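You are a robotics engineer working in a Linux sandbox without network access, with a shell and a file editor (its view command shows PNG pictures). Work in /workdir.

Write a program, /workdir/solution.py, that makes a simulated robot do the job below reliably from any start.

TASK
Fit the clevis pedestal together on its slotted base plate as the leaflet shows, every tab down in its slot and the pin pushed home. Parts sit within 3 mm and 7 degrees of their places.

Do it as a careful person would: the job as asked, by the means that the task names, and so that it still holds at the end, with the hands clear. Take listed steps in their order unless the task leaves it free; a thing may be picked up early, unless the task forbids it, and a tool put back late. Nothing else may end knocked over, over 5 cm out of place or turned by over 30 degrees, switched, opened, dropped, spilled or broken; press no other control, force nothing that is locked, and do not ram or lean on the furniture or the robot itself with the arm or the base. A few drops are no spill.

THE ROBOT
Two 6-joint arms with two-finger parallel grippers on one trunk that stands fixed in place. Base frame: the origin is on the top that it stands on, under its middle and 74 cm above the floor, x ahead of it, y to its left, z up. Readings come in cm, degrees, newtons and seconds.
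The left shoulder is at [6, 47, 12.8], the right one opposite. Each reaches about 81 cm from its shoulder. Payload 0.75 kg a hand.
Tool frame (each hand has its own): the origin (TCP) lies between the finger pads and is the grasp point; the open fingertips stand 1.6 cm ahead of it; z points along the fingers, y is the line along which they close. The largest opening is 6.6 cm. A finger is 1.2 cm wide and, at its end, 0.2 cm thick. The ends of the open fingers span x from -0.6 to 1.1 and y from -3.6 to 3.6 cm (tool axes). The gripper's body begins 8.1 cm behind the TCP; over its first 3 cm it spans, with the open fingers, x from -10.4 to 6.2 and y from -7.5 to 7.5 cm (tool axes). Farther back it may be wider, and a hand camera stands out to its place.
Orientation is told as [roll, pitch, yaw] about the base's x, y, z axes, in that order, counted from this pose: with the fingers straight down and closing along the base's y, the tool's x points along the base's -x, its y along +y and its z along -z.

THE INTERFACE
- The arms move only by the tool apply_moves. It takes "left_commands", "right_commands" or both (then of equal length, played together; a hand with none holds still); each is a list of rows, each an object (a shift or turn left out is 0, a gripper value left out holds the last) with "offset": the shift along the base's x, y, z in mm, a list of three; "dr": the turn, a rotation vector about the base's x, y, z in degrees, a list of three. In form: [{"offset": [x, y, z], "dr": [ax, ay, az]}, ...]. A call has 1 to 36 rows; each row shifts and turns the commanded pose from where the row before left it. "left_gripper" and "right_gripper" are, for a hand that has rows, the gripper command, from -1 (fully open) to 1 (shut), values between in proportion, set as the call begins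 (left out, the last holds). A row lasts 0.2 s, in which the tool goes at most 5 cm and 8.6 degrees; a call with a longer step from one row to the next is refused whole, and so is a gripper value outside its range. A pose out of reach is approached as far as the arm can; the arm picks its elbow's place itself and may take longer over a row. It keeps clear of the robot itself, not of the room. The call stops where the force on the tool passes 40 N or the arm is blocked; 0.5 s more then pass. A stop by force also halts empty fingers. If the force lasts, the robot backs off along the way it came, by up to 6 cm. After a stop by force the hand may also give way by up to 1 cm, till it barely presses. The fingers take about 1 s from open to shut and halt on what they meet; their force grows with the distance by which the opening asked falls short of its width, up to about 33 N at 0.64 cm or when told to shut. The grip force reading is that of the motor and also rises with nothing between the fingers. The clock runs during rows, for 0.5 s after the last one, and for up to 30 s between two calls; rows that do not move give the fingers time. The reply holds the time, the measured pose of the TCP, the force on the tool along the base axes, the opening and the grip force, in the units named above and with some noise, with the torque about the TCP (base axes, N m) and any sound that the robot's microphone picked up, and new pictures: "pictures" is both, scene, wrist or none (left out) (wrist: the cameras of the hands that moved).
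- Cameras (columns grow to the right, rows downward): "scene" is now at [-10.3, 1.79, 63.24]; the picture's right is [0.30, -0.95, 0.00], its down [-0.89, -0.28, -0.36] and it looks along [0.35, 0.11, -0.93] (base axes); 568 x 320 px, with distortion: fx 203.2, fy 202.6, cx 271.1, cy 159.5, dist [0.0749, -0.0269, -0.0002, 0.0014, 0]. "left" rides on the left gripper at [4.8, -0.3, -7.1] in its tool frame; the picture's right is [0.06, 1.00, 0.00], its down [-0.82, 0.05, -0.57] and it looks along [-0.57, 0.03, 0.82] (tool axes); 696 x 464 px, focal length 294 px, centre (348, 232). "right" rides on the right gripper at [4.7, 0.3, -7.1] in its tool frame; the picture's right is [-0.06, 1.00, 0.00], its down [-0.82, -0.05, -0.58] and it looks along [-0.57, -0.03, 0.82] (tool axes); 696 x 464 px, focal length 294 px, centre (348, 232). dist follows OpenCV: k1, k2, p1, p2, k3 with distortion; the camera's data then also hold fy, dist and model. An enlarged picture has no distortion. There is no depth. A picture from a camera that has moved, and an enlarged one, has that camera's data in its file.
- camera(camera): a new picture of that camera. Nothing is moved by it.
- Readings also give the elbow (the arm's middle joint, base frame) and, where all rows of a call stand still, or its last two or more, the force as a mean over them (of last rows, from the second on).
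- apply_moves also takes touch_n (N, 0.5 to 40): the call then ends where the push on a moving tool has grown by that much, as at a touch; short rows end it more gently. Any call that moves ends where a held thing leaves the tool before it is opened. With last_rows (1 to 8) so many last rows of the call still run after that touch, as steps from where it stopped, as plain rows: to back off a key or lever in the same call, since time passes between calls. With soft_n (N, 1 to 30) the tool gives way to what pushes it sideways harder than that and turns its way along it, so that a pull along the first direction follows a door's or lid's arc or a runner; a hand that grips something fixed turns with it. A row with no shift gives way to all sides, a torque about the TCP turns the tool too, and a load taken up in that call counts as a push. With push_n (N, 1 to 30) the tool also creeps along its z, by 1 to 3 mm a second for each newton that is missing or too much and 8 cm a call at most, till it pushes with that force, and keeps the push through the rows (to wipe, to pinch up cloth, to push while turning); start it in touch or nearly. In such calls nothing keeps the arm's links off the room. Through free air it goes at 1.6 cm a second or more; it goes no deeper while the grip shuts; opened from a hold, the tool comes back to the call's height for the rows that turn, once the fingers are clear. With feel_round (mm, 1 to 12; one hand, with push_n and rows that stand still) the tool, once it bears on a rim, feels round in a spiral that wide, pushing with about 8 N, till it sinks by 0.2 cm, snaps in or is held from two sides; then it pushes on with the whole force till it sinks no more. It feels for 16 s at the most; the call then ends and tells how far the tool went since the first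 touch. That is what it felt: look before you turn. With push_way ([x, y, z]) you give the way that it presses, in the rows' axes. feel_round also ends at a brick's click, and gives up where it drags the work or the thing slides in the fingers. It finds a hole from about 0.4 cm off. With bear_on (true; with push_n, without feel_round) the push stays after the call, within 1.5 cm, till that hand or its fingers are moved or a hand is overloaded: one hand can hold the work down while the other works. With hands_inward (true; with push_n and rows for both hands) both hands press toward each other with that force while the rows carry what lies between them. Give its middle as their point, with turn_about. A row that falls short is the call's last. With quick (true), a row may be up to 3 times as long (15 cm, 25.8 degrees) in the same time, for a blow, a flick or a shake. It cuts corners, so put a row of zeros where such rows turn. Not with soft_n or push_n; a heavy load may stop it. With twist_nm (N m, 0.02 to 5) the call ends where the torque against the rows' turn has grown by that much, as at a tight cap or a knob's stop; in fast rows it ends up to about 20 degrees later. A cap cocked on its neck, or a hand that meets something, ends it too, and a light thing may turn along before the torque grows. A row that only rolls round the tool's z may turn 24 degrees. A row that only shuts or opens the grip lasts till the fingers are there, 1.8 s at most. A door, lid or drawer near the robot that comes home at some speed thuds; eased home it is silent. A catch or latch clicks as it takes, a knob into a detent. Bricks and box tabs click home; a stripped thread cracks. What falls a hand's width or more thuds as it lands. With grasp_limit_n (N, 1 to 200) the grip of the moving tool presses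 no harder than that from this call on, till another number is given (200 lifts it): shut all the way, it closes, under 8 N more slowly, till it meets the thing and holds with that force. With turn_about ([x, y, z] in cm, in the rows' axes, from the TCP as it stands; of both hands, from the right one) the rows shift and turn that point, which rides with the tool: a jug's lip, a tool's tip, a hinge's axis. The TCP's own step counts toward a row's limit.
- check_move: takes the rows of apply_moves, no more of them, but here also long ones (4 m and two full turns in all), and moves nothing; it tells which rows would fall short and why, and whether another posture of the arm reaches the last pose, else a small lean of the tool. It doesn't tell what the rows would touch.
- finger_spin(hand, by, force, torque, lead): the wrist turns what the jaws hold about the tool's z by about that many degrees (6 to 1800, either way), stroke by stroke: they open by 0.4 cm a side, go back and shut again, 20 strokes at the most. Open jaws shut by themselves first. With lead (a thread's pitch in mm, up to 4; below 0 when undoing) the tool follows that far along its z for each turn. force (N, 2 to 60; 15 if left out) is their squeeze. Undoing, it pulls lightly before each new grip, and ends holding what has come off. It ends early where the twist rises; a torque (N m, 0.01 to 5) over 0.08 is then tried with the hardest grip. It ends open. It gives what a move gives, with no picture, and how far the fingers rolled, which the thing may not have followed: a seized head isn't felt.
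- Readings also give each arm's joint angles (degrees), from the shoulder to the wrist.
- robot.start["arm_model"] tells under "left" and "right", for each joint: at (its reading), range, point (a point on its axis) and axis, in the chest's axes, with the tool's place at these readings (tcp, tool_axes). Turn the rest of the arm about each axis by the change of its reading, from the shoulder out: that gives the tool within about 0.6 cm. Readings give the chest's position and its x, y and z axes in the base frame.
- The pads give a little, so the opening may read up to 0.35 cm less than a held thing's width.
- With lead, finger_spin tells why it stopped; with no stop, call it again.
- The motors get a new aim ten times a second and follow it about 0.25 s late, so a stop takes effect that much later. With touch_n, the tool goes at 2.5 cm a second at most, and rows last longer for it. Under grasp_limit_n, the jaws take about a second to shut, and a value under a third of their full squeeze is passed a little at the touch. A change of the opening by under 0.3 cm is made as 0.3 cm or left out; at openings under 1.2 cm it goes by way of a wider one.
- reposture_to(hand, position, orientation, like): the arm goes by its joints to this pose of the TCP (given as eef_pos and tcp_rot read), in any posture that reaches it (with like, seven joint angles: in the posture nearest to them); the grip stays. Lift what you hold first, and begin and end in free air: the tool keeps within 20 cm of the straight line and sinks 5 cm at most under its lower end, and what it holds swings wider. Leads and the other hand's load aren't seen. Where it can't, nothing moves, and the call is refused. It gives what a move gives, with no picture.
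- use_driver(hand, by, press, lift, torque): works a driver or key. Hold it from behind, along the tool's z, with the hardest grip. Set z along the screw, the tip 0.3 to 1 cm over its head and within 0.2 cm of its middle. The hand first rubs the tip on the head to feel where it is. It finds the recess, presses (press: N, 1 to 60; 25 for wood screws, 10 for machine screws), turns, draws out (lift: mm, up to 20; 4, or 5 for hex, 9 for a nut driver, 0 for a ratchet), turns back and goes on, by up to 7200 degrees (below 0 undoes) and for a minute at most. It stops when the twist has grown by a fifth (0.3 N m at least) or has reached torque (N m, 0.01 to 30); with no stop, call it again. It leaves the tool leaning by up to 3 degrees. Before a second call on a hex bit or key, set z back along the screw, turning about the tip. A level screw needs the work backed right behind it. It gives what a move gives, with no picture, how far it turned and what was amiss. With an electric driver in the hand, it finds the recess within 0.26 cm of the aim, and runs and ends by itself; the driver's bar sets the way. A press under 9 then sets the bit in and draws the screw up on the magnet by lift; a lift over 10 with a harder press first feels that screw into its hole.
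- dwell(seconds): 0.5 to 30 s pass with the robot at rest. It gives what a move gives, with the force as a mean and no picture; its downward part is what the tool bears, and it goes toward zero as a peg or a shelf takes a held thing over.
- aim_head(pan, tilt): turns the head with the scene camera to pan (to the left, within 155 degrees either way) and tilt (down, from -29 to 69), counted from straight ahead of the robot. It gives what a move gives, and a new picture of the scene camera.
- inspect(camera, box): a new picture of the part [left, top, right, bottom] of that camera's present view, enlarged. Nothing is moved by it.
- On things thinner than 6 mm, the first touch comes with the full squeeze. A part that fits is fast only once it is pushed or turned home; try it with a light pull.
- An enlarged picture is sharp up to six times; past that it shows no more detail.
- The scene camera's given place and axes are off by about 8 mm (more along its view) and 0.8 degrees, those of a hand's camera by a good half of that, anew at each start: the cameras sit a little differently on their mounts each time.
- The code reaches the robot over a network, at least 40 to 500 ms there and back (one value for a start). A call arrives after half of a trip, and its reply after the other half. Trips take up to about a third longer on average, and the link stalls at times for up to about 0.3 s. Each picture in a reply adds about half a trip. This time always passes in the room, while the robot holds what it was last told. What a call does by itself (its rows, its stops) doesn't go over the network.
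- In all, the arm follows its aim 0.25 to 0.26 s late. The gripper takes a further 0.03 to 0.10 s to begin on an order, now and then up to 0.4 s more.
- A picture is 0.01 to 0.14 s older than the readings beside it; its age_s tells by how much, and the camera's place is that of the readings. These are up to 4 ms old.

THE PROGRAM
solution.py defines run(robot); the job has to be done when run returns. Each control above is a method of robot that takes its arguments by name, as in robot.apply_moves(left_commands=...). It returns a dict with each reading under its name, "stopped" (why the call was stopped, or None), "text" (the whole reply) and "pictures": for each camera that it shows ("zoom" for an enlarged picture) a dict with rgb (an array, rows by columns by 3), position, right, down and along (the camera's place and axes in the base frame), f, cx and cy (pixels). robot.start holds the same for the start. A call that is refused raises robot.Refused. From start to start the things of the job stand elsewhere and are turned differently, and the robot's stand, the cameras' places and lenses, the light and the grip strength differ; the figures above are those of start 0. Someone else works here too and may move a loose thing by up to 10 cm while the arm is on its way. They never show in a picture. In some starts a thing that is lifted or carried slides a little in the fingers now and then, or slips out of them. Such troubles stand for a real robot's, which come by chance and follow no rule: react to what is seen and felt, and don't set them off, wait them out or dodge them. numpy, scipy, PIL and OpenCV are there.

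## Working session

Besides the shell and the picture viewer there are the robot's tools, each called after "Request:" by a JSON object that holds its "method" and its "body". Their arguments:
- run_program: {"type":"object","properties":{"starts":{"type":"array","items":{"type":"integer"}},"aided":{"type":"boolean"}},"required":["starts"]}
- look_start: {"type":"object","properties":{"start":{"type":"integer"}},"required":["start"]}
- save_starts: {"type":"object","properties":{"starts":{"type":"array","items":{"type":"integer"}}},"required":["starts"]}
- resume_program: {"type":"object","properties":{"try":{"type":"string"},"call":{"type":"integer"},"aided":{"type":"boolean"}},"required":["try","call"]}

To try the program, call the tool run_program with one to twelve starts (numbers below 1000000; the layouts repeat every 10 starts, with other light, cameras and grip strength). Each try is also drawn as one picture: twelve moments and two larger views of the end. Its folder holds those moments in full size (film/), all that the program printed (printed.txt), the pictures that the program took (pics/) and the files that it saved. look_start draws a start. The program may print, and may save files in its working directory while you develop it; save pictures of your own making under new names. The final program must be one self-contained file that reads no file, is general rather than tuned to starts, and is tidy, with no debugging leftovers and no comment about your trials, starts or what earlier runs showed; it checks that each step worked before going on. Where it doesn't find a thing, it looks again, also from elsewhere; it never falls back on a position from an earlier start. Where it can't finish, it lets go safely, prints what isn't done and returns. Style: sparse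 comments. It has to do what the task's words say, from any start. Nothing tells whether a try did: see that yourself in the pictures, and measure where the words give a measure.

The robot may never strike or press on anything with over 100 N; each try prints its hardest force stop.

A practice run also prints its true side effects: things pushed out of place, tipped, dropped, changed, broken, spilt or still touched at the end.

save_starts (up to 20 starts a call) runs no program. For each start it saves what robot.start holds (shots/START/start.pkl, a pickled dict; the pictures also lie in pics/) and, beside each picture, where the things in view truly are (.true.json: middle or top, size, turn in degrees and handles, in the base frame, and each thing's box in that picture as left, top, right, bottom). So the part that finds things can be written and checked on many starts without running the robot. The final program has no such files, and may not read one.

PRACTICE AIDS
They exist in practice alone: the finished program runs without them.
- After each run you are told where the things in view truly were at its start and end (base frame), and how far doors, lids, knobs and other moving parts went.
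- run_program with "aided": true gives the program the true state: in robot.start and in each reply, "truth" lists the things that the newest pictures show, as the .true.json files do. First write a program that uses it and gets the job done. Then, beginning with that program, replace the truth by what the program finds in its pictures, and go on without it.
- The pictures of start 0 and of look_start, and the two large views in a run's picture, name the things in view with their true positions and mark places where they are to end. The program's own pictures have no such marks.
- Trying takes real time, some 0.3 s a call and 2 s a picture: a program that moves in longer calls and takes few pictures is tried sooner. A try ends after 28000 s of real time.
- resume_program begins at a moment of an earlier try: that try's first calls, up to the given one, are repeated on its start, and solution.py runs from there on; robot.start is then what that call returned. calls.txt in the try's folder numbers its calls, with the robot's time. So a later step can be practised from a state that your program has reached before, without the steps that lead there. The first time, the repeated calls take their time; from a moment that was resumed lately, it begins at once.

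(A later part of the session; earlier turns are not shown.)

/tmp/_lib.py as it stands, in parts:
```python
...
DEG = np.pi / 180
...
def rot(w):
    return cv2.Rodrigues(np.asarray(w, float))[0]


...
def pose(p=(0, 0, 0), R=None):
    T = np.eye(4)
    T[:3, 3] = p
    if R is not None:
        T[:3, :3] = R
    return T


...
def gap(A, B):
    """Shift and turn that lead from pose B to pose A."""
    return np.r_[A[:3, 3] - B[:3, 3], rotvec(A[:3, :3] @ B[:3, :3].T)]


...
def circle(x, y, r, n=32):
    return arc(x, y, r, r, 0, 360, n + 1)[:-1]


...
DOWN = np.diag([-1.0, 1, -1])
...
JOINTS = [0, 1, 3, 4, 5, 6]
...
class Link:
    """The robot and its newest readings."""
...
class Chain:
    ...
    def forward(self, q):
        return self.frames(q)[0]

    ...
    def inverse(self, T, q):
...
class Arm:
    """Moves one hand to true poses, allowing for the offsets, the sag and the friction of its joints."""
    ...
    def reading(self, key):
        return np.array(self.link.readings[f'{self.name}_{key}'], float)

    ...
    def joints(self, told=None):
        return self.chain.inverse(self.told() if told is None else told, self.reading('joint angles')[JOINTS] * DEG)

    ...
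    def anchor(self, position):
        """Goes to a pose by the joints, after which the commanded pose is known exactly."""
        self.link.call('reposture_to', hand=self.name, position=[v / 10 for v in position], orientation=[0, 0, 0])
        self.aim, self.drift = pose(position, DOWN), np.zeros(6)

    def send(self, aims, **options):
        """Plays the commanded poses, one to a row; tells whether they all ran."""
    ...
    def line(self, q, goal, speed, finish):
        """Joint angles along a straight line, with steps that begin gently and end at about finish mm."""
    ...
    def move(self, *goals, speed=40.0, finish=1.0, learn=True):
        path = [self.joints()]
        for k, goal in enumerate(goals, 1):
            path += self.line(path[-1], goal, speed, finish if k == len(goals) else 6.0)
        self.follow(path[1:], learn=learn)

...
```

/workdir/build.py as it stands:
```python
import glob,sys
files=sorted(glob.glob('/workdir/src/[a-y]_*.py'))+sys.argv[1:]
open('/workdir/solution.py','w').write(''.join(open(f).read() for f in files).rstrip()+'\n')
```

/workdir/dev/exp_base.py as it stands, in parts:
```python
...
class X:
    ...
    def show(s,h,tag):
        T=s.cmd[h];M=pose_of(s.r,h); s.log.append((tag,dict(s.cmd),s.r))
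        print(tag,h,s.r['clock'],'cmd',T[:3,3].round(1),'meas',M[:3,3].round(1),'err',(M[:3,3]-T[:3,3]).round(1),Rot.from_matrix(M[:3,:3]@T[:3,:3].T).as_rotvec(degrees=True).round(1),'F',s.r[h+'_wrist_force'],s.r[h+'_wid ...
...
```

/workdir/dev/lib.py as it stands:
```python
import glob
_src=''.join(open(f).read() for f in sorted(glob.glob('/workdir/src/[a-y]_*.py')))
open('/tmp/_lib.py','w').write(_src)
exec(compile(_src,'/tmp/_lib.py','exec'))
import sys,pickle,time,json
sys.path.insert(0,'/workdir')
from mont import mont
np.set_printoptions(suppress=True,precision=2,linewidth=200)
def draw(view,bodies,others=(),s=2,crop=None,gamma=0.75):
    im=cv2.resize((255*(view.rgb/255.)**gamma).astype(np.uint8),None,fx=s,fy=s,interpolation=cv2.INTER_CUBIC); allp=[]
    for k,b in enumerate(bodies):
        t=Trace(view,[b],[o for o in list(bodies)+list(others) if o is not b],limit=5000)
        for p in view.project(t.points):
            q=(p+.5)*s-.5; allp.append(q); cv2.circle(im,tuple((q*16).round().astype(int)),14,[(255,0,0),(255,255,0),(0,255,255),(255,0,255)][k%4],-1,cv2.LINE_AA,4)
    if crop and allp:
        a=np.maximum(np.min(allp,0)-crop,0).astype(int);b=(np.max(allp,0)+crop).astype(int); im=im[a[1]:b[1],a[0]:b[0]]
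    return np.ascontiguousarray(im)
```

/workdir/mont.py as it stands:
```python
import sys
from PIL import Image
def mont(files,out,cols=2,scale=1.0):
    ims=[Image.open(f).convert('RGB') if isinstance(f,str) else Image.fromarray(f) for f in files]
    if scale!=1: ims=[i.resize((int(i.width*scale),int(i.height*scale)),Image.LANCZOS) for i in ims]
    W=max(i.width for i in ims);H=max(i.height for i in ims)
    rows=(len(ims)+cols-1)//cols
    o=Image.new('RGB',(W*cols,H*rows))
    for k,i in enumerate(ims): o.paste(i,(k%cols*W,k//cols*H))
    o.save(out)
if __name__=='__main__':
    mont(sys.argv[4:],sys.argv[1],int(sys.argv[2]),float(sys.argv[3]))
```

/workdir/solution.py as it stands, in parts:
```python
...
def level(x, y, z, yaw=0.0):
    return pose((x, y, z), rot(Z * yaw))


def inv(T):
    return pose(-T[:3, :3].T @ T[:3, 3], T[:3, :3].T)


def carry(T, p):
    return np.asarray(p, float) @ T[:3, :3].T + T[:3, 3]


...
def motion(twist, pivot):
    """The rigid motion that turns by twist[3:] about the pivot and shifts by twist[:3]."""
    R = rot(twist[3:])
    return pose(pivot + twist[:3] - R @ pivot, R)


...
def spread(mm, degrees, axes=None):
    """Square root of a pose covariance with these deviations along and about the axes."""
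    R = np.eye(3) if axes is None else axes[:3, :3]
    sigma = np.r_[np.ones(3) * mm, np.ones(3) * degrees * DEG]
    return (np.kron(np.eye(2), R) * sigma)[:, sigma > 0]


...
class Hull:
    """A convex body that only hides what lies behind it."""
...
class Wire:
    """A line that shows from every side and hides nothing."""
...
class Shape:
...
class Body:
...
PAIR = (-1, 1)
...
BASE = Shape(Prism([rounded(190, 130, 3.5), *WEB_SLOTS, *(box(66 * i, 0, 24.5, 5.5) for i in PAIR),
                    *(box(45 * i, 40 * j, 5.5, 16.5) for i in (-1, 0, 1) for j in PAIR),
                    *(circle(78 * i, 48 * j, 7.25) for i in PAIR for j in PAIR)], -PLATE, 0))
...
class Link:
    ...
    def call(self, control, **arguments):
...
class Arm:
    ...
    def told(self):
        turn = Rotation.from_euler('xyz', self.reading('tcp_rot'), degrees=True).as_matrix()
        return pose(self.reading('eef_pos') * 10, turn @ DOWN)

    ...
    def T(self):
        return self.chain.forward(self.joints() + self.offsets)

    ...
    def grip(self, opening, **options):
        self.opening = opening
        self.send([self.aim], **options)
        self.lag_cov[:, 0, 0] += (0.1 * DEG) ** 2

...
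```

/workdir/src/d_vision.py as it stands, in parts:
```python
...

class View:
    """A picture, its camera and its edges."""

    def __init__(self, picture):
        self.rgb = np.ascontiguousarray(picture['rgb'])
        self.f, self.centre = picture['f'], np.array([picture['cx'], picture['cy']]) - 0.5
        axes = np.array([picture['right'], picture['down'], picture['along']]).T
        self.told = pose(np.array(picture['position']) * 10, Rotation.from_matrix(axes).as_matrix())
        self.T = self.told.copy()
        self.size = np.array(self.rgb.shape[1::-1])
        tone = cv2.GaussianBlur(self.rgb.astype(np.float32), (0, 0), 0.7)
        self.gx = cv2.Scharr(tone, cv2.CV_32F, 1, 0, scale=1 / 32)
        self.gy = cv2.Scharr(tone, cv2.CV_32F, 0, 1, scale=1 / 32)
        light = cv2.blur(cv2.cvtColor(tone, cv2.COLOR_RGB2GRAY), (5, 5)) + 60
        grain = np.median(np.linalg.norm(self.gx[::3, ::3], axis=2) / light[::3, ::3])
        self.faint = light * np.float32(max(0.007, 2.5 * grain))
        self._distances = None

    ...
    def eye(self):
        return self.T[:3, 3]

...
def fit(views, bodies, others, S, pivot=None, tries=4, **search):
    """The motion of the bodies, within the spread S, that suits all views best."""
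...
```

```bash
cd /workdir && head -52 runs/009_start4/log.txt; python - <<'E'
import re,numpy as np
np.set_printoptions(suppress=True,precision=2)
for s in (4,6):
    L=[l for l in open(f'runs/009_start{s}/log.txt') if l[0] in 'rl']
    A=np.array([[float(x) for x in re.findall(r'-?\d+\.\d*',l)][1:13] for l in L]).reshape(-1,7,12)
    print(np.sqrt((A**2).mean(0)))
E
```

```text
r big 6.6 [ 0.94  0.23 -1.74] [-0.2   0.01 -0.05] | [-0.08  0.32 -0.18 -0.05  0.05 -0.02] [ 1.  1. -1. -1.  1.  1.]
r   s 7.8 [-0.96 -0.37 -1.84] [-0.18  0.31 -0.05] | [-0.01  0.17  0.1   0.26 -0.   -0.04] [ 1. -1.  1.  1. -1.  1.]
r   s 9.0 [-0.76  1.43  2.16] [ 0.39 -0.12 -0.05] | [ 0.14 -0.19 -0.13 -0.01 -0.09  0.2 ] [ 1.   -1.   -1.   -1.   -0.84  1.  ]
r   s 10.2 [ 0.44 -0.77 -0.34] [-0.11 -0.09 -0.05] | [-0.03 -0.04  0.14 -0.13 -0.02  0.07] [-1.   1.   1.  -0.6  1.  -1. ]
r   d 12.2 [1.04 0.33 0.06] [ 0.39 -0.22  0.15] | [-0.07 -0.17  0.27 -0.11 -0.53 -0.17] [ 0.41  1.    1.    1.   -1.   -1.  ]
r   e 14.0 [ 0.14 -0.07 -0.84] [ 0.2  -0.01  0.05] | [-0.04 -0.06  0.28  0.05 -0.41 -0.11] [ 1.  1.  1.  1. -1.  1.]
r   w 16.5 [ 0.04 -0.37 -1.54] [ 0.1  -0.01  0.15] | [-0.03 -0.    0.32  0.03 -0.42 -0.19] [ 1.  1.  1.  1. -1.  1.]
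r big 20.5 [ 0.14 -0.13 -2.27] [-0.54  0.   -0.05] | [ 0.03  0.52 -0.51 -0.14  0.51  0.09] [ 1.  1. -1. -1.  1. -1.]
r   s 21.7 [-0.06 -0.63 -1.27] [-0.13 -0.06  0.15] | [ 0.02 -0.05  0.33 -0.09 -0.17 -0.12] [-0.73 -1.    1.    1.   -1.   -1.  ]
r   s 22.9 [-0.76 -0.33 -1.27] [-0.05  0.13 -0.25] | [ 0.03 -0.04  0.32  0.11 -0.19  0.27] [-1.  1. -1.  1.  1.  1.]
r   s 24.1 [ 0.64  0.07 -0.47] [ 0.   -0.   -0.25] | [-0.06  0.07 -0.04  0.   -0.03  0.19] [-1.  1. -1. -1.  1. -1.]
r   d 26.2 [-0.56  0.17  1.13] [ 0.06 -0.13  0.15] | [ 0.1  -0.11 -0.01 -0.11  0.04 -0.03] [ 1.  1.  1. -1. -1. -1.]
r   e 28.2 [-0.66  0.17 -0.87] [0.17 0.15 0.15] | [ 0.   -0.08  0.32  0.19 -0.36 -0.17] [-1.    1.    1.    1.   -1.    0.68]
r   w 30.8 [-0.46 -0.03 -1.57] [0.17 0.15 0.05] | [-0.02 -0.09  0.47  0.19 -0.5  -0.1 ] [-1.    1.    1.    1.   -1.    0.68]
r big 34.8 [0.81 0.79 3.47] [ 0.29 -0.12  0.03] | [-0.04 -0.06 -0.55 -0.05  0.3  -0.07] [ 1. -1. -1. -1.  1.  1.]
r   s 36.2 [-0.19  0.09  0.27] [0.11 0.09 0.03] | [-0.02 -0.07  0.08  0.11 -0.09 -0.05] [ 1.  1.  1.  1. -1.  1.]
r   s 37.1 [-0.29 -0.01 -1.63] [-0.18  0.22  0.03] | [-0.03  0.22 -0.08  0.17  0.09 -0.06] [ 1.  1. -1. -1.  1.  1.]
r   s 38.3 [-0.59 -0.51 -1.13] [-0.29  0.12  0.03] | [ 0.03  0.14 -0.03  0.05  0.21  0.  ] [ 1. -1.  1. -1. -1.  1.]
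r   d 40.3 [0.11 0.69 1.67] [-0.11 -0.09 -0.07] | [ 0.05  0.22 -0.71 -0.11  0.58  0.13] [-0.44  1.    1.   -1.   -1.    0.79]
r   e 42.4 [0.11 0.29 1.17] [ 0.1  -0.01 -0.07] | [-0.01 -0.05 -0.14  0.01  0.09  0.06] [-1. -1.  1.  1. -1. -1.]
r   w 44.9 [0.21 0.09 1.37] [ 0.1  -0.01 -0.07] | [-0.03 -0.1  -0.09  0.01  0.09  0.05] [-1. -1.  1.  1. -1. -1.]
r big 47.7 [-0.89 -0.23  1.71] [ 0.46 -0.21 -0.16] | [ 0.12 -0.51  0.44 -0.04 -0.43  0.29] [-1.   -1.    1.    0.03 -1.   -1.  ]
r   s 48.9 [-0.49 -1.33 -1.39] [-0.1  -0.02  0.33] | [ 0.03 -0.13  0.48 -0.06 -0.26 -0.29] [-1.  1. -1.  1.  1. -1.]
r   s 50.1 [ 0.71 -0.03 -0.69] [-0.31  0.03 -0.07] | [-0.05  0.27 -0.28 -0.08  0.32  0.03] [-1.  1. -1.  1.  1.  1.]
r   s 51.3 [0.71 0.07 1.91] [ 0.12 -0.08 -0.07] | [-0.07 -0.14 -0.17 -0.03  0.17  0.01] [ 1.  -1.   1.   1.  -1.  -0.7]
r   d 53.3 [-0.09  0.37 -0.09] [ 0.2   0.04 -0.07] | [-0.02 -0.04  0.08  0.11 -0.21  0.  ] [ 1.  1.  1.  1. -1. -1.]
r   e 54.9 [-0.29 -0.23  0.01] [ 0.2   0.04 -0.07] | [-0.02 -0.16  0.25  0.12 -0.26  0.  ] [ 1.  1.  1. -1. -1. -1.]
r   w 57.4 [-0.49 -0.33 -0.49] [0.1  0.02 0.03] | [ 0.02 -0.1   0.26  0.06 -0.24 -0.03] [ 1.  1.  1. -1. -1. -1.]
r big 60.2 [-0.25 -0.28 -1.79] [-0.14  0.02  0.03] | [ 0.03  0.11  0.16 -0.02 -0.13  0.  ] [ 1.  1. -1. -1.  1. -1.]
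r   s 61.4 [-0.15  0.02  0.31] [-0.06  0.08  0.23] | [-0.01  0.04 -0.13  0.06  0.17 -0.25] [-0.4  -1.   -1.    0.22  1.   -1.  ]
r   s 62.4 [-0.45 -0.48 -1.39] [ 0.   -0.    0.23] | [ 0.03 -0.06  0.37 -0.   -0.31 -0.2 ] [-0.14 -1.    1.   -1.   -1.    1.  ]
r   s 63.5 [ 0.65 -0.38 -0.39] [-0.22 -0.04 -0.27] | [-0.04  0.13 -0.14 -0.11  0.21  0.25] [-1.  1. -1. -1.  1.  1.]
r   d 65.5 [0.55 0.92 2.51] [-0.06  0.08 -0.17] | [-0.05  0.12 -0.71  0.06  0.67  0.1 ] [ 1.  1.  1.  1. -1. -1.]
r   e 67.7 [-0.45  0.12 -0.29] [ 0.14 -0.02 -0.07] | [ 0.04 -0.08  0.2   0.02 -0.26  0.11] [ 1.  1.  1. -1. -1. -1.]
r   w 70.3 [-0.45 -0.18 -0.99] [ 0.08  0.06 -0.07] | [ 0.01 -0.04  0.27  0.09 -0.29  0.05] [ 1.  1.  1. -1. -1. -1.]
r big 73.1 [1.03 1.79 1.08] [ 0.26 -0.15 -0.22] | [-0.04  0.11 -0.39 -0.1  -0.01  0.21] [ 1. -1.  1. -1.  1. -1.]
r   s 74.4 [-0.97 -0.31  0.48] [ 0.31 -0.06  0.28] | [ 0.12 -0.32  0.38 -0.   -0.38 -0.16] [ 1. -1.  1.  1.  1. -1.]
r   s 75.6 [-0.17 -1.41 -1.62] [-0.12  0.19 -0.02] | [-0.09 -0.07  0.43  0.17 -0.2  -0.12] [-1.  1. -1.  1.  1.  1.]
r   s 76.8 [ 0.03 -0.41 -1.02] [-0.21  0.24 -0.42] | [-0.11  0.14 -0.01  0.2   0.12  0.25] [ 1.  1. -1. -1.  1.  1.]
r   d 78.8 [-0.47 -0.01  1.48] [-0.14 -0.04 -0.02] | [ 0.09 -0.04 -0.24 -0.07  0.41  0.13] [ 1.  1.  1. -1. -1. -1.]
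r   e 80.8 [ 0.43 -0.31  0.78] [-0.22  0.01  0.18] | [-0.05  0.04 -0.22 -0.03  0.4  -0.22] [-1.  1.  1.  1. -1. -1.]
r   w 83.3 [ 0.53 -0.61  0.28] [-0.31  0.06  0.18] | [-0.09  0.09 -0.19  0.    0.42 -0.27] [-1.  1.  1.  1. -1. -1.]
r big 86.5 [ 0.17 -0.44 -0.89] [-0.1  -0.01 -0.08] | [-0.02  0.02  0.13 -0.03 -0.06  0.07] [-1.    1.   -1.   -0.75  1.   -1.  ]
r   s 87.5 [0.57 0.06 0.01] [-0.09 -0.11  0.02] | [-0.01  0.09 -0.14 -0.13  0.12 -0.  ] [ 0.03 -0.24 -1.    0.89  1.   -1.  ]
r   s 88.5 [-0.03 -1.04 -2.19] [ 0.01 -0.1   0.02] | [ 0.01 -0.14  0.65 -0.1  -0.54  0.01] [ 0.57 -1.    1.    1.   -1.   -0.83]
r   s 89.7 [ 0.17 -0.44 -1.09] [ 0.11 -0.09  0.02] | [-0.01 -0.12  0.41 -0.06 -0.41 -0.01] [ 0.11  1.   -1.    1.    1.   -1.  ]
r   d 91.7 [0.17 1.16 2.21] [ 0.   -0.    0.02] | [ 0.02  0.11 -0.62  0.    0.51  0.  ] [ 0.51  1.    1.    1.   -1.   -0.34]
r   e 93.9 [-0.33  0.76 -0.29] [-0.01  0.1   0.22] | [ 0.02  0.16 -0.21  0.1   0.08 -0.22] [-0.41  1.    1.    1.   -1.   -0.42]
r   w 96.4 [-0.33  0.56 -0.79] [-0.11  0.09  0.22] | [ 0.03  0.22 -0.2   0.06  0.11 -0.2 ] [-0.41  1.    1.    1.   -1.   -0.42]
[[ 0.02 -1.01 -0.61 -0.04  0.01 -0.04]
 [ 0.27  0.58  0.45  0.13  0.11  0.37]]
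l big 104.9 [-0.44 -1.16 -1.64] [-0.11 -0.19  0.01] | [ 0.16  0.16  0.06 -0.16 -0.38  0.2 ] [ 1.  1. -1. -1.  1. -1.]
[[0.77 0.96 1.72 0.29 0.14 0.17 0.07 0.25 0.43 0.13 0.33 0.21]
 [0.7  0.77 0.88 0.2  0.15 0.19 0.07 0.12 0.22 0.15 0.22 0.18]
 [0.53 0.75 1.34 0.18 0.13 0.16 0.06 0.12 0.31 0.11 0.26 0.16]
 [0.48 0.4  0.86 0.16 0.1  0.16 0.06 0.11 0.17 0.1  0.19 0.12]
 [0.44 0.55 1.5  0.16 0.11 0.09 0.06 0.12 0.35 0.11 0.35 0.11]
 [0.39 0.56 0.74 0.16 0.11 0.1  0.07 0.1  0.23 0.11 0.25 0.15]
 [0.46 0.68 1.18 0.21 0.12 0.1  0.08 0.12 0.26 0.11 0.28 0.16]]
[[0.68 1.09 2.36 0.33 0.16 0.15 0.08 0.26 0.4  0.12 0.21 0.14]
 [0.55 0.79 1.49 0.17 0.13 0.14 0.08 0.12 0.24 0.15 0.26 0.11]
 [0.59 0.7  0.99 0.27 0.18 0.16 0.08 0.19 0.28 0.16 0.29 0.17]
 [0.51 0.63 0.96 0.22 0.15 0.14 0.08 0.14 0.16 0.14 0.18 0.15]
 [0.62 0.77 1.11 0.2  0.1  0.11 0.09 0.16 0.3  0.09 0.28 0.09]
 [0.47 0.62 1.32 0.13 0.12 0.14 0.09 0.11 0.26 0.11 0.24 0.11]
 [0.6  0.6  1.58 0.16 0.1  0.12 0.09 0.13 0.29 0.1  0.26 0.1 ]]
```

```bash
cd /workdir && cat > dev/x_id.py <<'E'
def run(robot):
    import pickle
    link=Link(robot); L=[]
    a=Arm(link,'right'); a.anchor([280,-300,200])
    a.move(pose([180,0,90],rot(Z*45*DEG)@DOWN))
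    qc=a.chain.inverse(a.aim,a.joints())
    def go(tag,n=1):
        q0=a.chain.inverse(a.aim,qc)
        a.send([a.chain.forward(q0+(qc-q0)*(i+1)/n) for i in range(n)]); L.append((tag,link.readings['clock'],qc.copy(),a.joints(),a.reading('joint angles')[JOINTS],a.reading('wrist_force')))
    go('0');go('0')
    for j,st in((2,.2),(1,.25),(4,.1),(0,.12)):
        for s in(1,-1):
            for k in range(11): qc[j]+=s*st*DEG; go(f'j{j}')
        for n in (1,5):
            for s in(1,-1,1,-1): qc[j]+=s*st*6*DEG; go(f'J{j}n{n}',n); go('w')
    pickle.dump(L,open('id.pkl','wb'))
E
python build.py dev/x_id.py
```

```text
(no output)
```

Request:
{"method": "run_program", "body": {"starts": [4], "aided": true}}

```text
start 4: the program ran to its end; ended at 139 s after 156 calls; force stops 0; side effects: none; picture: runs/010_start4/film.png
truly, at the start (base frame, cm): slotted base plate middle [18.1, -0.6, 0.3], turned 84.0 degrees; long web middle [14.0, -18.0, 3.7], turned -180.0 degrees; end gusset middle [6.0, 17.7, 3.1], turned 180.0 degrees; clevis lug middle [6.0, 26.8, 3.2], turned -180.0 degrees; long web middle [14.0, -22.5, 3.7], turned -180.0 degrees; end gusset middle [6.0, 22.2, 3.1], turned 180.0 degrees; clevis lug middle [6.0, 31.3, 3.2], turned -180.0 degrees; cross web middle [14.0, -27.0, 3.4], turned -180.0 degrees; cross web middle [14.0, -31.5, 3.4], turned -180.0 degrees; cross web middle [14.0, -36.0, 3.4], turned -180.0 degrees; threaded boss middle [29.7, 12.1, 1.0], turned 87.0 degrees; threaded boss middle [30.8, 22.3, 1.0], turned 58.0 degrees; threaded boss middle [24.1, 21.7, 1.0], turned 127.0 degrees; threaded boss middle [25.2, 29.2, 1.0], turned 76.0 degrees; top plate middle [15.0, 21.5, 2.1], turned 90.0 degrees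; clevis pin middle [15.0, 34.0, 2.2], turned 90.0 degrees
truly, at the end (base frame, cm): slotted base plate middle [18.1, -0.6, 0.3], turned 84.0 degrees; long web middle [14.0, -18.0, 3.7], turned -180.0 degrees; end gusset middle [6.0, 17.7, 3.1], turned 180.0 degrees; clevis lug middle [6.0, 26.8, 3.2], turned -180.0 degrees; long web middle [14.0, -22.5, 3.7], turned -180.0 degrees; end gusset middle [6.0, 22.2, 3.1], turned 180.0 degrees; clevis lug middle [6.0, 31.3, 3.2], turned -180.0 degrees; cross web middle [14.0, -27.0, 3.4], turned -180.0 degrees; cross web middle [14.0, -31.5, 3.4], turned -180.0 degrees; cross web middle [14.0, -36.0, 3.4], turned -180.0 degrees; threaded boss middle [29.7, 12.1, 1.0], turned 87.0 degrees; threaded boss middle [30.8, 22.3, 1.0], turned 58.0 degrees; threaded boss middle [24.1, 21.7, 1.0], turned 127.0 degrees; threaded boss middle [25.2, 29.2, 1.0], turned 76.0 degrees; top plate middle [15.0, 21.5, 2.1], turned 90.0 degrees; clevis pin middle [15.0, 34.0, 2.2], turned 90.0 degrees
```

```bash
cd /workdir/dev && cat plot.py; python - <<'E'
import pickle,numpy as np,cv2
L=pickle.load(open('../runs/010_start4/id.pkl','rb'))
C=np.degrees([l[2] for l in L]);Q=np.degrees([l[3] for l in L])
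im=np.full((1200,1650,3),255,np.uint8)
for r,j in enumerate((2,1,4,0)):
    y0=150+300*r
    for g in np.arange(-1,3.1,.5): cv2.line(im,(0,int(y0+80-g*75)),(1650,int(y0+80-g*75)),(220,220,220))
    for A,c in((C,(255,0,0)),(Q,(0,0,255))):
        P=np.c_[np.arange(len(L))*10+10,y0+80-(A[:,j]-A[0,j])*75].astype(np.int32); cv2.polylines(im,[P],False,c)
        for p in P: cv2.circle(im,tuple(p),2,c,-1)
    cv2.putText(im,f'q{j}',(1560,y0),0,1,(0,0,0))
cv2.imwrite('../pics/m.png',im)
E
```

```text
import numpy as np,cv2
COL=[(200,60,0),(0,120,255),(0,160,0),(0,0,220),(160,0,160),(100,100,100)]
def plot(panels,out,cols=2,W=700,H=180):
    rows=(len(panels)+cols-1)//cols; im=np.full((rows*H,cols*W,3),255,np.uint8)
    for k,(name,ys) in enumerate(panels):
        x0,y0=k%cols*W+55,k//cols*H+10; w,h=W-65,H-25
        lo=min(np.nanmin(y) for y in ys);hi=max(np.nanmax(y) for y in ys)+1e-9
        for v in np.linspace(lo,hi,5):
            yy=int(y0+h-(v-lo)/(hi-lo)*h); cv2.line(im,(x0,yy),(x0+w,yy),(220,220,220)); cv2.putText(im,f'{v:.2f}',(x0-53,yy+4),0,0.4,(0,0,0))
        for c,y in zip(COL,ys):
            P=np.c_[x0+np.arange(len(y))/max(1,len(y)-1)*w,y0+h-(np.array(y)-lo)/(hi-lo)*h].astype(np.int32)
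            cv2.polylines(im,[P],False,c,1,cv2.LINE_AA)
            for p in P: cv2.circle(im,tuple(map(int,p)),2,c,-1)
        cv2.putText(im,name,(x0+5,y0+12),0,0.5,(0,0,0))
    cv2.imwrite(out,im)
```

View /workdir/pics/m.png

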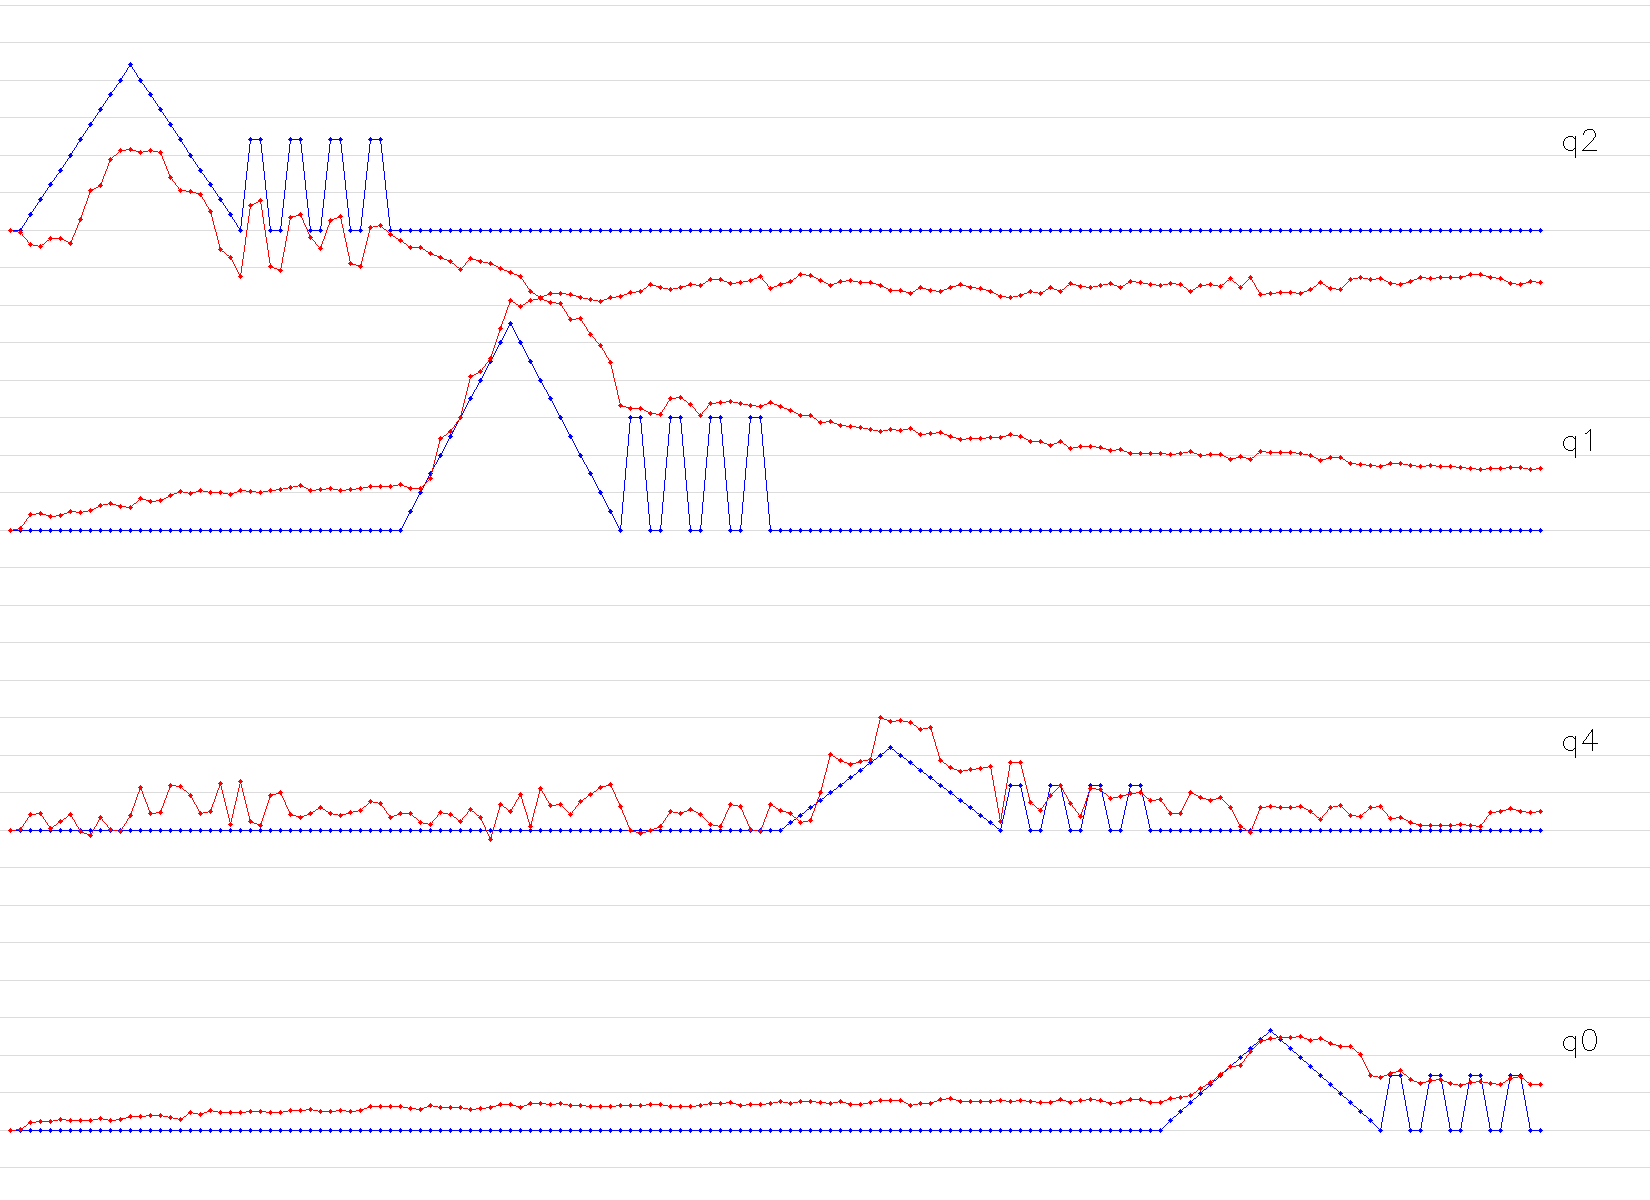

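```bash
cd /workdir/dev && python - <<'E'
from lib import *
L=pickle.load(open('../runs/010_start4/id.pkl','rb'))
st=pickle.load(open('../shots/4/start.pkl','rb'))
class R: start=st
a=Arm(Link(R),'right')
for l in L[2:24]+L[76:102]:
    g=gap(a.chain.forward(l[3]),a.chain.forward(l[2]))
    print(l[0],((l[2]-L[0][2])/DEG)[[1,2,4]],((l[3]-L[0][3])/DEG)[[1,2,4]],(l[4]-L[0][4])[[1,2,4]],l[5],g[1:3],g[3:4]/DEG)
E
```

```text
j2 [0.  0.2 0. ] [ 0.21 -0.19  0.21] [ 0.1 -0.1  0.1] [-0.7 -3.4 -0.4] [-4.58 -8.35] [-1.21]
j2 [0.  0.4 0. ] [ 0.23 -0.22  0.22] [ 0.1 -0.1  0.1] [-1.1 -2.5 -0.1] [-3.57 -7.32] [-1.02]
j2 [0.  0.6 0. ] [ 0.17 -0.11  0.03] [ 0.2 -0.1  0.1] [0.2 0.3 0.9] [-2.46 -6.39] [-0.68]
j2 [0.  0.8 0. ] [ 0.19 -0.12  0.12] [ 0.2 -0.1  0.1] [-1.  -1.5  1.2] [-1.94 -5.47] [-0.63]
j2 [0. 1. 0.] [ 0.25 -0.19  0.21] [ 0.2 -0.1  0.1] [-0.2  1.2  1.5] [-1.02 -4.65] [-0.51]
j2 [0.  1.2 0. ] [ 0.24  0.14 -0.01] [0.2 0.2 0. ] [0.  0.2 1.1] [-0.79 -5.13] [-0.38]
j2 [0.  1.4 0. ] [ 0.26  0.53 -0.07] [ 0.2  0.6 -0.1] [-0.2  1.1  1.2] [-1.56 -6.32] [-0.54]
j2 [0.  1.6 0. ] [0.32 0.6  0.16] [0.2 0.8 0. ] [ 0.1 -0.5  1.7] [-1.73 -6.11] [-0.71]
j2 [0.  1.8 0. ] [0.35 0.94 0.01] [ 0.2  1.1 -0.1] [0.  2.2 1. ] [-1.99 -7.1 ] [-0.72]
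j2 [0. 2. 0.] [ 0.31  1.06 -0.01] [0.2 1.1 0. ] [ 1.2 -1.3  0.5] [-1.55 -6.3 ] [-0.6]
j2 [0.  2.2 0. ] [0.3  1.08 0.2 ] [0.2 1.1 0.2] [-0.5  0.6  1.1] [-1.31 -5.3 ] [-0.62]
j2 [0. 2. 0.] [0.42 1.04 0.56] [0.3 1.1 0.5] [-0.2 -3.6 -0.1] [-3.35 -7.1 ] [-1.24]
j2 [0.  1.8 0. ] [0.38 1.07 0.22] [0.3 1.1 0.2] [-1.4 -2.2  1.4] [-3.19 -7.9 ] [-1.08]
j2 [0.  1.6 0. ] [0.4  1.03 0.23] [0.3 1.1 0.2] [-0.7 -2.2 -0.2] [-4.03 -8.91] [-1.27]
j2 [0.  1.4 0. ] [0.46 0.7  0.59] [0.4 0.8 0.5] [-0.9 -4.6 -0.4] [-4.66 -8.72] [-1.54]
j2 [0.  1.2 0. ] [0.51 0.53 0.57] [0.4 0.6 0.5] [-2.2 -4.8 -1.3] [-4.79 -9.33] [-1.59]
j2 [0. 1. 0.] [0.48 0.51 0.46] [0.4 0.6 0.4] [-0.2 -3.9 -1.1] [ -5.32 -10.05] [-1.71]
j2 [0.  0.8 0. ] [0.52 0.47 0.22] [0.4 0.6 0.1] [-0.3 -4.1 -0.4] [ -5.14 -11.27] [-1.62]
j2 [0.  0.6 0. ] [0.51 0.25 0.24] [0.4 0.4 0.2] [-0.7 -4.5 -2.1] [ -4.96 -10.99] [-1.6]
j2 [0.  0.4 0. ] [ 0.5  -0.25  0.61] [ 0.4 -0.2  0.6] [-2.  -4.6 -1.4] [-4.77 -9.42] [-1.66]
j2 [0.  0.2 0. ] [ 0.48 -0.36  0.07] [ 0.4 -0.3  0. ] [0.3 1.3 0.1] [-3.38 -9.75] [-1.21]
j2 [0. 0. 0.] [ 0.52 -0.62  0.64] [ 0.4 -0.5  0.5] [-1.3 -4.8 -0.2] [-5.09 -9.88] [-1.76]
J1n5 [0. 0. 0.] [ 1.7  -0.78  0.35] [ 1.6 -0.6  0.2] [ 1.7  3.3 -0.5] [ -3.99 -19.08] [-2.47]
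w [0. 0. 0.] [ 1.65 -0.73  0.26] [ 1.6 -0.6  0.2] [ 0.9  3.5 -1.2] [ -3.89 -18.88] [-2.4]
j4 [0.  0.  0.1] [ 1.6  -0.69  0.22] [ 1.5 -0.6  0.2] [ 0.8  4.2 -1.3] [ -3.55 -18.68] [-2.23]
j4 [0.  0.  0.2] [ 1.53 -0.59  0.11] [ 1.5 -0.6  0.2] [ 2.   3.8 -0.2] [ -3.22 -18.57] [-2.06]
j4 [0.  0.  0.3] [ 1.53 -0.6   0.12] [ 1.5 -0.6  0.1] [ 0.8  3.8 -0.7] [ -2.88 -18.46] [-1.97]
j4 [0.  0.  0.4] [ 1.44 -0.67  0.5 ] [ 1.3 -0.6  0.4] [-0.2  0.8 -0.9] [ -3.44 -17.36] [-2.08]
j4 [0.  0.  0.5] [ 1.45 -0.74  1.  ] [ 1.3 -0.6  0.9] [-0.4 -2.  -1.5] [ -4.5  -17.05] [-2.41]
j4 [0.  0.  0.6] [ 1.4  -0.69  0.92] [ 1.3 -0.7  0.9] [ 0.5  1.4 -1. ] [ -4.06 -16.85] [-2.24]
j4 [0.  0.  0.7] [ 1.37 -0.68  0.88] [ 1.3 -0.7  0.9] [ 1.2  1.  -0.4] [ -3.63 -16.75] [-2.07]
j4 [0.  0.  0.8] [ 1.36 -0.7   0.91] [ 1.3 -0.7  0.9] [0.2 3.5 0.3] [ -3.29 -16.54] [-1.98]
j4 [0.  0.  0.9] [ 1.34 -0.7   0.93] [ 1.3 -0.7  0.9] [ 1.4  2.9 -0.9] [ -2.95 -16.34] [-1.88]
j4 [0. 0. 1.] [ 1.31 -0.73  1.5 ] [ 1.3 -0.7  1.4] [ 0.9  0.2 -0.5] [ -4.31 -15.84] [-2.28]
j4 [0.  0.  1.1] [ 1.34 -0.8   1.45] [ 1.2 -0.7  1.3] [0.  1.3 0.5] [ -3.57 -15.74] [-2.11]
j4 [0. 0. 1.] [ 1.33 -0.81  1.47] [ 1.2 -0.7  1.3] [ 0.6  2.  -0.8] [ -3.91 -15.64] [-2.21]
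j4 [0.  0.  0.9] [ 1.35 -0.84  1.43] [ 1.2 -0.7  1.3] [ 0.6  0.5 -0.7] [ -4.05 -15.64] [-2.24]
j4 [0.  0.  0.8] [ 1.28 -0.76  1.34] [ 1.2 -0.7  1.3] [ 0.2 -0.7 -1.3] [ -4.39 -15.44] [-2.26]
j4 [0.  0.  0.7] [ 1.29 -0.81  1.36] [ 1.2 -0.7  1.3] [ 1.1 -0.3 -1.8] [ -4.63 -15.35] [-2.36]
j4 [0.  0.  0.6] [ 1.29 -0.82  0.93] [ 1.2 -0.7  0.8] [-0.3  3.  -0.4] [ -3.36 -15.35] [-2.03]
j4 [0.  0.  0.5] [ 1.25 -0.77  0.83] [ 1.2 -0.7  0.8] [ 0.8  2.2 -0.2] [ -3.6  -15.25] [-2.05]
j4 [0.  0.  0.4] [ 1.21 -0.72  0.78] [ 1.2 -0.7  0.8] [0.5 0.8 0.5] [ -3.94 -15.16] [-2.08]
j4 [0.  0.  0.3] [ 1.22 -0.76  0.81] [ 1.2 -0.7  0.8] [ 0.7 -0.6 -0.5] [ -4.18 -15.06] [-2.18]
j4 [0.  0.  0.2] [ 1.22 -0.77  0.82] [ 1.2 -0.7  0.8] [ 0.1  0.  -0.6] [ -4.52 -14.97] [-2.28]
j4 [0.  0.  0.1] [ 1.23 -0.82  0.85] [ 1.2 -0.8  0.8] [-0.7 -0.5 -1.3] [ -4.75 -14.88] [-2.37]
j4 [0. 0. 0.] [ 1.23 -0.88  0.11] [ 1.1 -0.7  0. ] [1.2 4.1 0.1] [ -2.29 -14.58] [-1.69]
J4n1 [0.  0.  0.6] [ 1.27 -0.9   0.9 ] [ 1.1 -0.7  0.8] [ 0.9  1.7 -0.7] [ -2.86 -14.75] [-1.89]
w [0.  0.  0.6] [ 1.24 -0.87  0.9 ] [ 1.1 -0.7  0.8] [ 0.   1.5 -1.6] [ -2.96 -14.65] [-1.89]
```

```bash
cd /workdir
cat > src/f_rig.py <<'E'
# ---------------------------------------------------------------- the hands and the cameras


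def block(x0, x1, y0, y1, z0, z1):
    return [(x, y, z) for x in (x0, x1) for y in (y0, y1) for z in (z0, z1)]


FINGER = np.array(block(-2, 7.4, 0, 3.6, 16, 15.9) + block(-24, 26, 6, 12, -42, -66) + block(-16, 20, 12, 31, -48, -66))
FINGER_EDGES = ([(15.14, 19.8, -22), (7.37, 3.6, 16)], [(7.37, 0, 16), (-1.97, 0, 16), (-21.96, 5.43, -40)],
                [(5.74, 4.95, -25), (8.34, 7.28, -41)])
FINGERS = {side: Shape(Hull(FINGER * [1, side, 1], 0.5)) for side in PAIR}
PALM = Shape(Hull(block(-36, 36, -76, 76, -66, -106)), Hull(block(-40, 40, -40, 40, -106, -240)),
             Hull(block(-128, -30, -25, 25, -104, -160)))


def hand(T, width):
    return [Body(FINGERS[side], T @ pose(Y * side * width / 2)) for side in PAIR] + [Body(PALM, T)]


class Rig:
    """Keeps track of the base plate, of the joints' offsets and of how the cameras sit on their mounts."""
    PLATE = slice(0, 3)
    MOUNT = {'scene': slice(3, 9), 'left': slice(9, 15), 'right': slice(15, 21)}
    OFFSETS = {'left': slice(21, 27), 'right': slice(27, 33)}

    def __init__(self, link, arms):
        self.link, self.arms = link, {arm.name: arm for arm in arms}
        mount, offsets = np.r_[2.5, 3, 6, [0.35 * DEG] * 3], np.array([0.8, 0.8, 0.8, 2.5, 2.5, 2.5]) * DEG
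        sigma = np.r_[0, 0, 0, 5, 5, 10, [0.6 * DEG] * 3, mount, mount, offsets, offsets]
        self.state, self.cov = np.zeros(len(sigma)), np.diag(sigma ** 2)
        self.lenses = dict(link.robot.start['pictures'])
        self.mounts = {arm.name: inv(arm.told()) @ View(self.lenses[arm.name]).told for arm in arms}
        for arm in arms:
            arm.offsets = self.state[self.OFFSETS[arm.name]]

    @property
    def base(self):
        return level(*self.state[:2], PLATE, self.state[2])

    def loosen(self, mm, degrees):
        self.cov[self.PLATE, self.PLATE] += np.diag([mm, mm, degrees * DEG]) ** 2

    def seating(self, name):
        return motion(self.state[self.MOUNT[name]], np.zeros(3))

    def camera(self, name, T=None):
        if name == 'scene':
            return camera_pose(self.lenses[name]) @ self.seating(name)
        return (self.arms[name].T if T is None else T) @ self.mounts[name] @ self.seating(name)

    def hands(self):
        return [body for arm in self.arms.values() for body in hand(arm.T, arm.width)]

    def view(self, name, around=None, span=None):
        """A new picture, enlarged so that it is span wide at the given point."""
        if around is None:
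            picture = self.link.call('camera', camera=name)['pictures'][name]
        else:
            lens, p = self.lenses[name], carry(inv(self.camera(name)), around)
            size, depth = np.array(lens['rgb'].shape[1::-1]), max(p[2], 20)
            half = size / 2 * np.clip(span * lens['f'] / depth / size[0], 0.14, 1)
            middle = (p[:2] / depth * lens['f'] + [lens['cx'], lens['cy']]).clip(half, size - half)
            corners = np.r_[middle - half, middle + half].round().astype(int).tolist()
            picture = self.link.call('inspect', camera=name, box=corners)['pictures']['zoom']
        view = View(picture, name)
        if name == 'scene':
            view.T = view.told @ self.seating(name)
        else:
            view.q = self.arms[name].joints(view.told @ inv(self.mounts[name]))
            view.T = self.camera(name, self.tool(view))
        return view

    def tool(self, view):
        arm = self.arms[view.name]
        return arm.chain.forward(view.q + arm.offsets)

    def sight_fingers(self, arm):
        """Finds the camera's place on the hand from where the open fingers show."""
        view = self.view(arm.name)
        view.T = self.mounts[arm.name]
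        edges = Shape(*(Wire((np.array(line) + Y * arm.width / 2) * [1, side, 1])
                        for line in FINGER_EDGES for side in PAIR))
        found = fit([view], [Body(edges, np.eye(4))], [], spread((2.5, 3, 6), 0.35, view.T), view.eye)
        if found.share > 0.7:
            mount, back = self.MOUNT[arm.name], np.kron(np.eye(2), view.T[:3, :3].T)
            self.state[mount] = gap(inv(view.T) @ inv(found.move) @ view.T, np.eye(4))
            self.cov[mount, mount] = back @ found.cov @ back.T + np.diag([0.4, 0.4, 1.0, *[0.15 * DEG] * 3]) ** 2
        return found.share > 0.7

    def rates(self, view, pivot):
        """How the base plate seems to move in this view with each of the unknowns."""
        def twists(T):
            R = T[:3, :3]
            return np.block([[R, np.cross(R.T, pivot - T[:3, 3]).T], [0 * R, R]])

        H = np.zeros((6, len(self.state)))
        H[:, self.PLATE] = twists(pose(self.base[:3, 3]))[:, [0, 1, 5]]
        H[:, self.MOUNT[view.name]] = -twists(view.T)
        if view.name != 'scene':
            arm = self.arms[view.name]
            H[:, self.OFFSETS[view.name]] = -arm.chain.twists(view.q + arm.offsets, pivot)
        return H

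    def register(self, view, built, others):
        """Lays what is built on the view, learns from that and puts the view's camera right."""
        base = self.base
        pivot, H = base[:3, 3], self.rates(view, base[:3, 3])
        prior = H @ self.cov @ H.T + np.diag([0.4] * 3 + [0.1 * DEG] * 3) ** 2
        found = fit([view], [Body(body.shape, base @ body.T) for body in built], others,
                    np.linalg.cholesky(prior), pivot, crowd=2000, rounds=6)
        if found.share < 0.35 or found.amount < 60:
            return None
        gain = self.cov @ H.T @ np.linalg.inv(prior)
        self.state += gain @ gap(found.move @ base, base)
        self.cov -= gain @ (prior - found.cov) @ gain.T
        if view.name != 'scene':
            offsets = self.OFFSETS[view.name]
            self.cov[offsets, offsets] += np.eye(6) * (0.03 * DEG) ** 2
        view.T = self.base @ inv(found.move @ base) @ view.T
        return found


E
python - <<'E'
p='/workdir/src/d_vision.py'; s=open(p).read()
s=s.replace('''class View:
    """A picture, its camera and its edges."""

    def __init__(self, picture):
        self.rgb = np.ascontiguousarray(picture['rgb'])
''','''def camera_pose(picture):
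    axes = np.array([picture['right'], picture['down'], picture['along']]).T
    return pose(np.array(picture['position']) * 10, Rotation.from_matrix(axes).as_matrix())


class View:
    """A picture, its camera and its edges."""

    def __init__(self, picture, name=''):
        self.name, self.q, self.rgb = name, None, np.ascontiguousarray(picture['rgb'])
''').replace('''        axes = np.array([picture['right'], picture['down'], picture['along']]).T
        self.told = pose(np.array(picture['position']) * 10, Rotation.from_matrix(axes).as_matrix())
        self.T = self.told.copy()
''','''        self.told = self.T = camera_pose(picture)
''')
open(p,'w').write(s)
p='/workdir/src/f_rig.py'; s=open(p).read()
s=s.replace("View(self.lenses[arm.name]).told","camera_pose(self.lenses[arm.name])"); open(p,'w').write(s)
E
cat > dev/x_hand.py <<'E'
def facing(p, yaw, lean=0.0):
    return pose(p, rot(Z*yaw*DEG) @ rot(-Y*lean*DEG) @ DOWN)
def run(robot):
    import pickle
    np.set_printoptions(suppress=True,precision=2,linewidth=200)
    link=Link(robot); log=open('log.txt','w'); P=lambda *a:print(*a,file=log,flush=True)
    R,L=arms=[Arm(link,h) for h in('right','left')]
    rig=Rig(link,arms)
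    for a in arms: a.anchor([280,330*a.side,200]); P(rig.sight_fingers(a),rig.state[rig.MOUNT[a.name]])
    rig.lenses['scene']=link.call('aim_head',pan=0,tilt=69)['pictures']['scene']
    t=[t for t in robot.start['truth'] if t['name'].startswith('slotted')][0]
    rig.state[:3]=[t['centre'][0]*10,t['centre'][1]*10,t['yaw']*DEG]; P(rig.state[:3]); rig.loosen(10,3)
    built=[Body(BASE,np.eye(4))]; b=rig.base[:3,3]
    def reg(v):
        f=rig.register(v,built,rig.hands()); P(v.name,f and (round(f.share,2),round(f.amount),f.z),rig.state[:2],rig.state[2]/DEG,np.sqrt(np.diag(rig.cov))[:2])
    reg(rig.view('scene',b,320))
    for a in arms:
        for p,yw,ln in(([0,50,130],-90,0),([0,0,70],-20,0),([30,70,70],-120,30),([-20,60,60],-60,35),([0,-20,70],-90,-10)):
            a.move(facing(b+np.array(p)*[1,a.side,1],yw*a.side,ln),finish=4); reg(rig.view(a.name))
        a.move(facing([250,200*a.side,130],-90*a.side)); P(a.offsets/DEG,rig.state[rig.MOUNT[a.name]])
    out=[]
    for H,O,w in((L,R,40),):
        H.grip(w)
        for op,ln in(([230,-70,110],50),):
            O.move(facing(op,90,ln))
            for yw in range(-180,91,22):
                H.move(facing([230,110,100],yw),finish=4)
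                v=rig.view(O.name,carry(H.T,[0,0,-30]),210); out.append((v.rgb,v.f,v.centre,inv(H.T)@v.T,H.width))
                if yw%3==0: v=rig.view(O.name); out.append((v.rgb,v.f,v.centre,inv(H.T)@v.T,H.width))
    pickle.dump(out,open('hand.pkl','wb'))
E
python build.py dev/x_hand.py
```

```text
(no output)
```

Request:
{"method": "run_program", "body": {"starts": [6], "aided": true}}

```text
start 6: the program ran to its end; ended at 98 s after 61 calls; force stops 0; side effects: none; picture: runs/011_start6/film.png
truly, at the start (base frame, cm): slotted base plate middle [16.2, -2.0, 0.3], turned 96.0 degrees; long web middle [19.0, -18.0, 3.7], turned -180.0 degrees; end gusset middle [11.0, 17.7, 3.1], turned 180.0 degrees; clevis lug middle [11.0, 26.8, 3.2], turned -180.0 degrees; long web middle [19.0, -22.5, 3.7], turned -180.0 degrees; end gusset middle [11.0, 22.2, 3.1], turned 180.0 degrees; clevis lug middle [11.0, 31.3, 3.2], turned -180.0 degrees; cross web middle [19.0, -27.0, 3.4], turned -180.0 degrees; cross web middle [19.0, -31.5, 3.4], turned -180.0 degrees; cross web middle [19.0, -36.0, 3.4], turned -180.0 degrees; threaded boss middle [29.0, 12.3, 1.0], turned 107.0 degrees; threaded boss middle [29.8, 18.7, 1.0], turned 68.0 degrees; threaded boss middle [28.1, 26.9, 1.0], turned 76.0 degrees; threaded boss middle [25.1, 41.1, 1.0], turned 122.0 degrees; top plate middle [20.0, 21.5, 2.1], turned 90.0 degrees; clevis pin middle [20.0, 34.0, 2.2], turned 90.0 degrees
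truly, at the end (base frame, cm): slotted base plate middle [16.2, -2.0, 0.3], turned 96.0 degrees; long web middle [19.0, -18.0, 3.7], turned -180.0 degrees; end gusset middle [11.0, 17.7, 3.1], turned 180.0 degrees; clevis lug middle [11.0, 26.8, 3.2], turned -180.0 degrees; long web middle [19.0, -22.5, 3.7], turned -180.0 degrees; end gusset middle [11.0, 22.2, 3.1], turned 180.0 degrees; clevis lug middle [11.0, 31.3, 3.2], turned -180.0 degrees; cross web middle [19.0, -27.0, 3.4], turned -180.0 degrees; cross web middle [19.0, -31.5, 3.4], turned -180.0 degrees; cross web middle [19.0, -36.0, 3.4], turned -180.0 degrees; threaded boss middle [29.0, 12.3, 1.0], turned 107.0 degrees; threaded boss middle [29.8, 18.7, 1.0], turned 68.0 degrees; threaded boss middle [28.1, 26.9, 1.0], turned 76.0 degrees; threaded boss middle [25.1, 41.1, 1.0], turned 122.0 degrees; top plate middle [20.0, 21.5, 2.1], turned 90.0 degrees; clevis pin middle [20.0, 34.0, 2.2], turned 90.0 degrees
```

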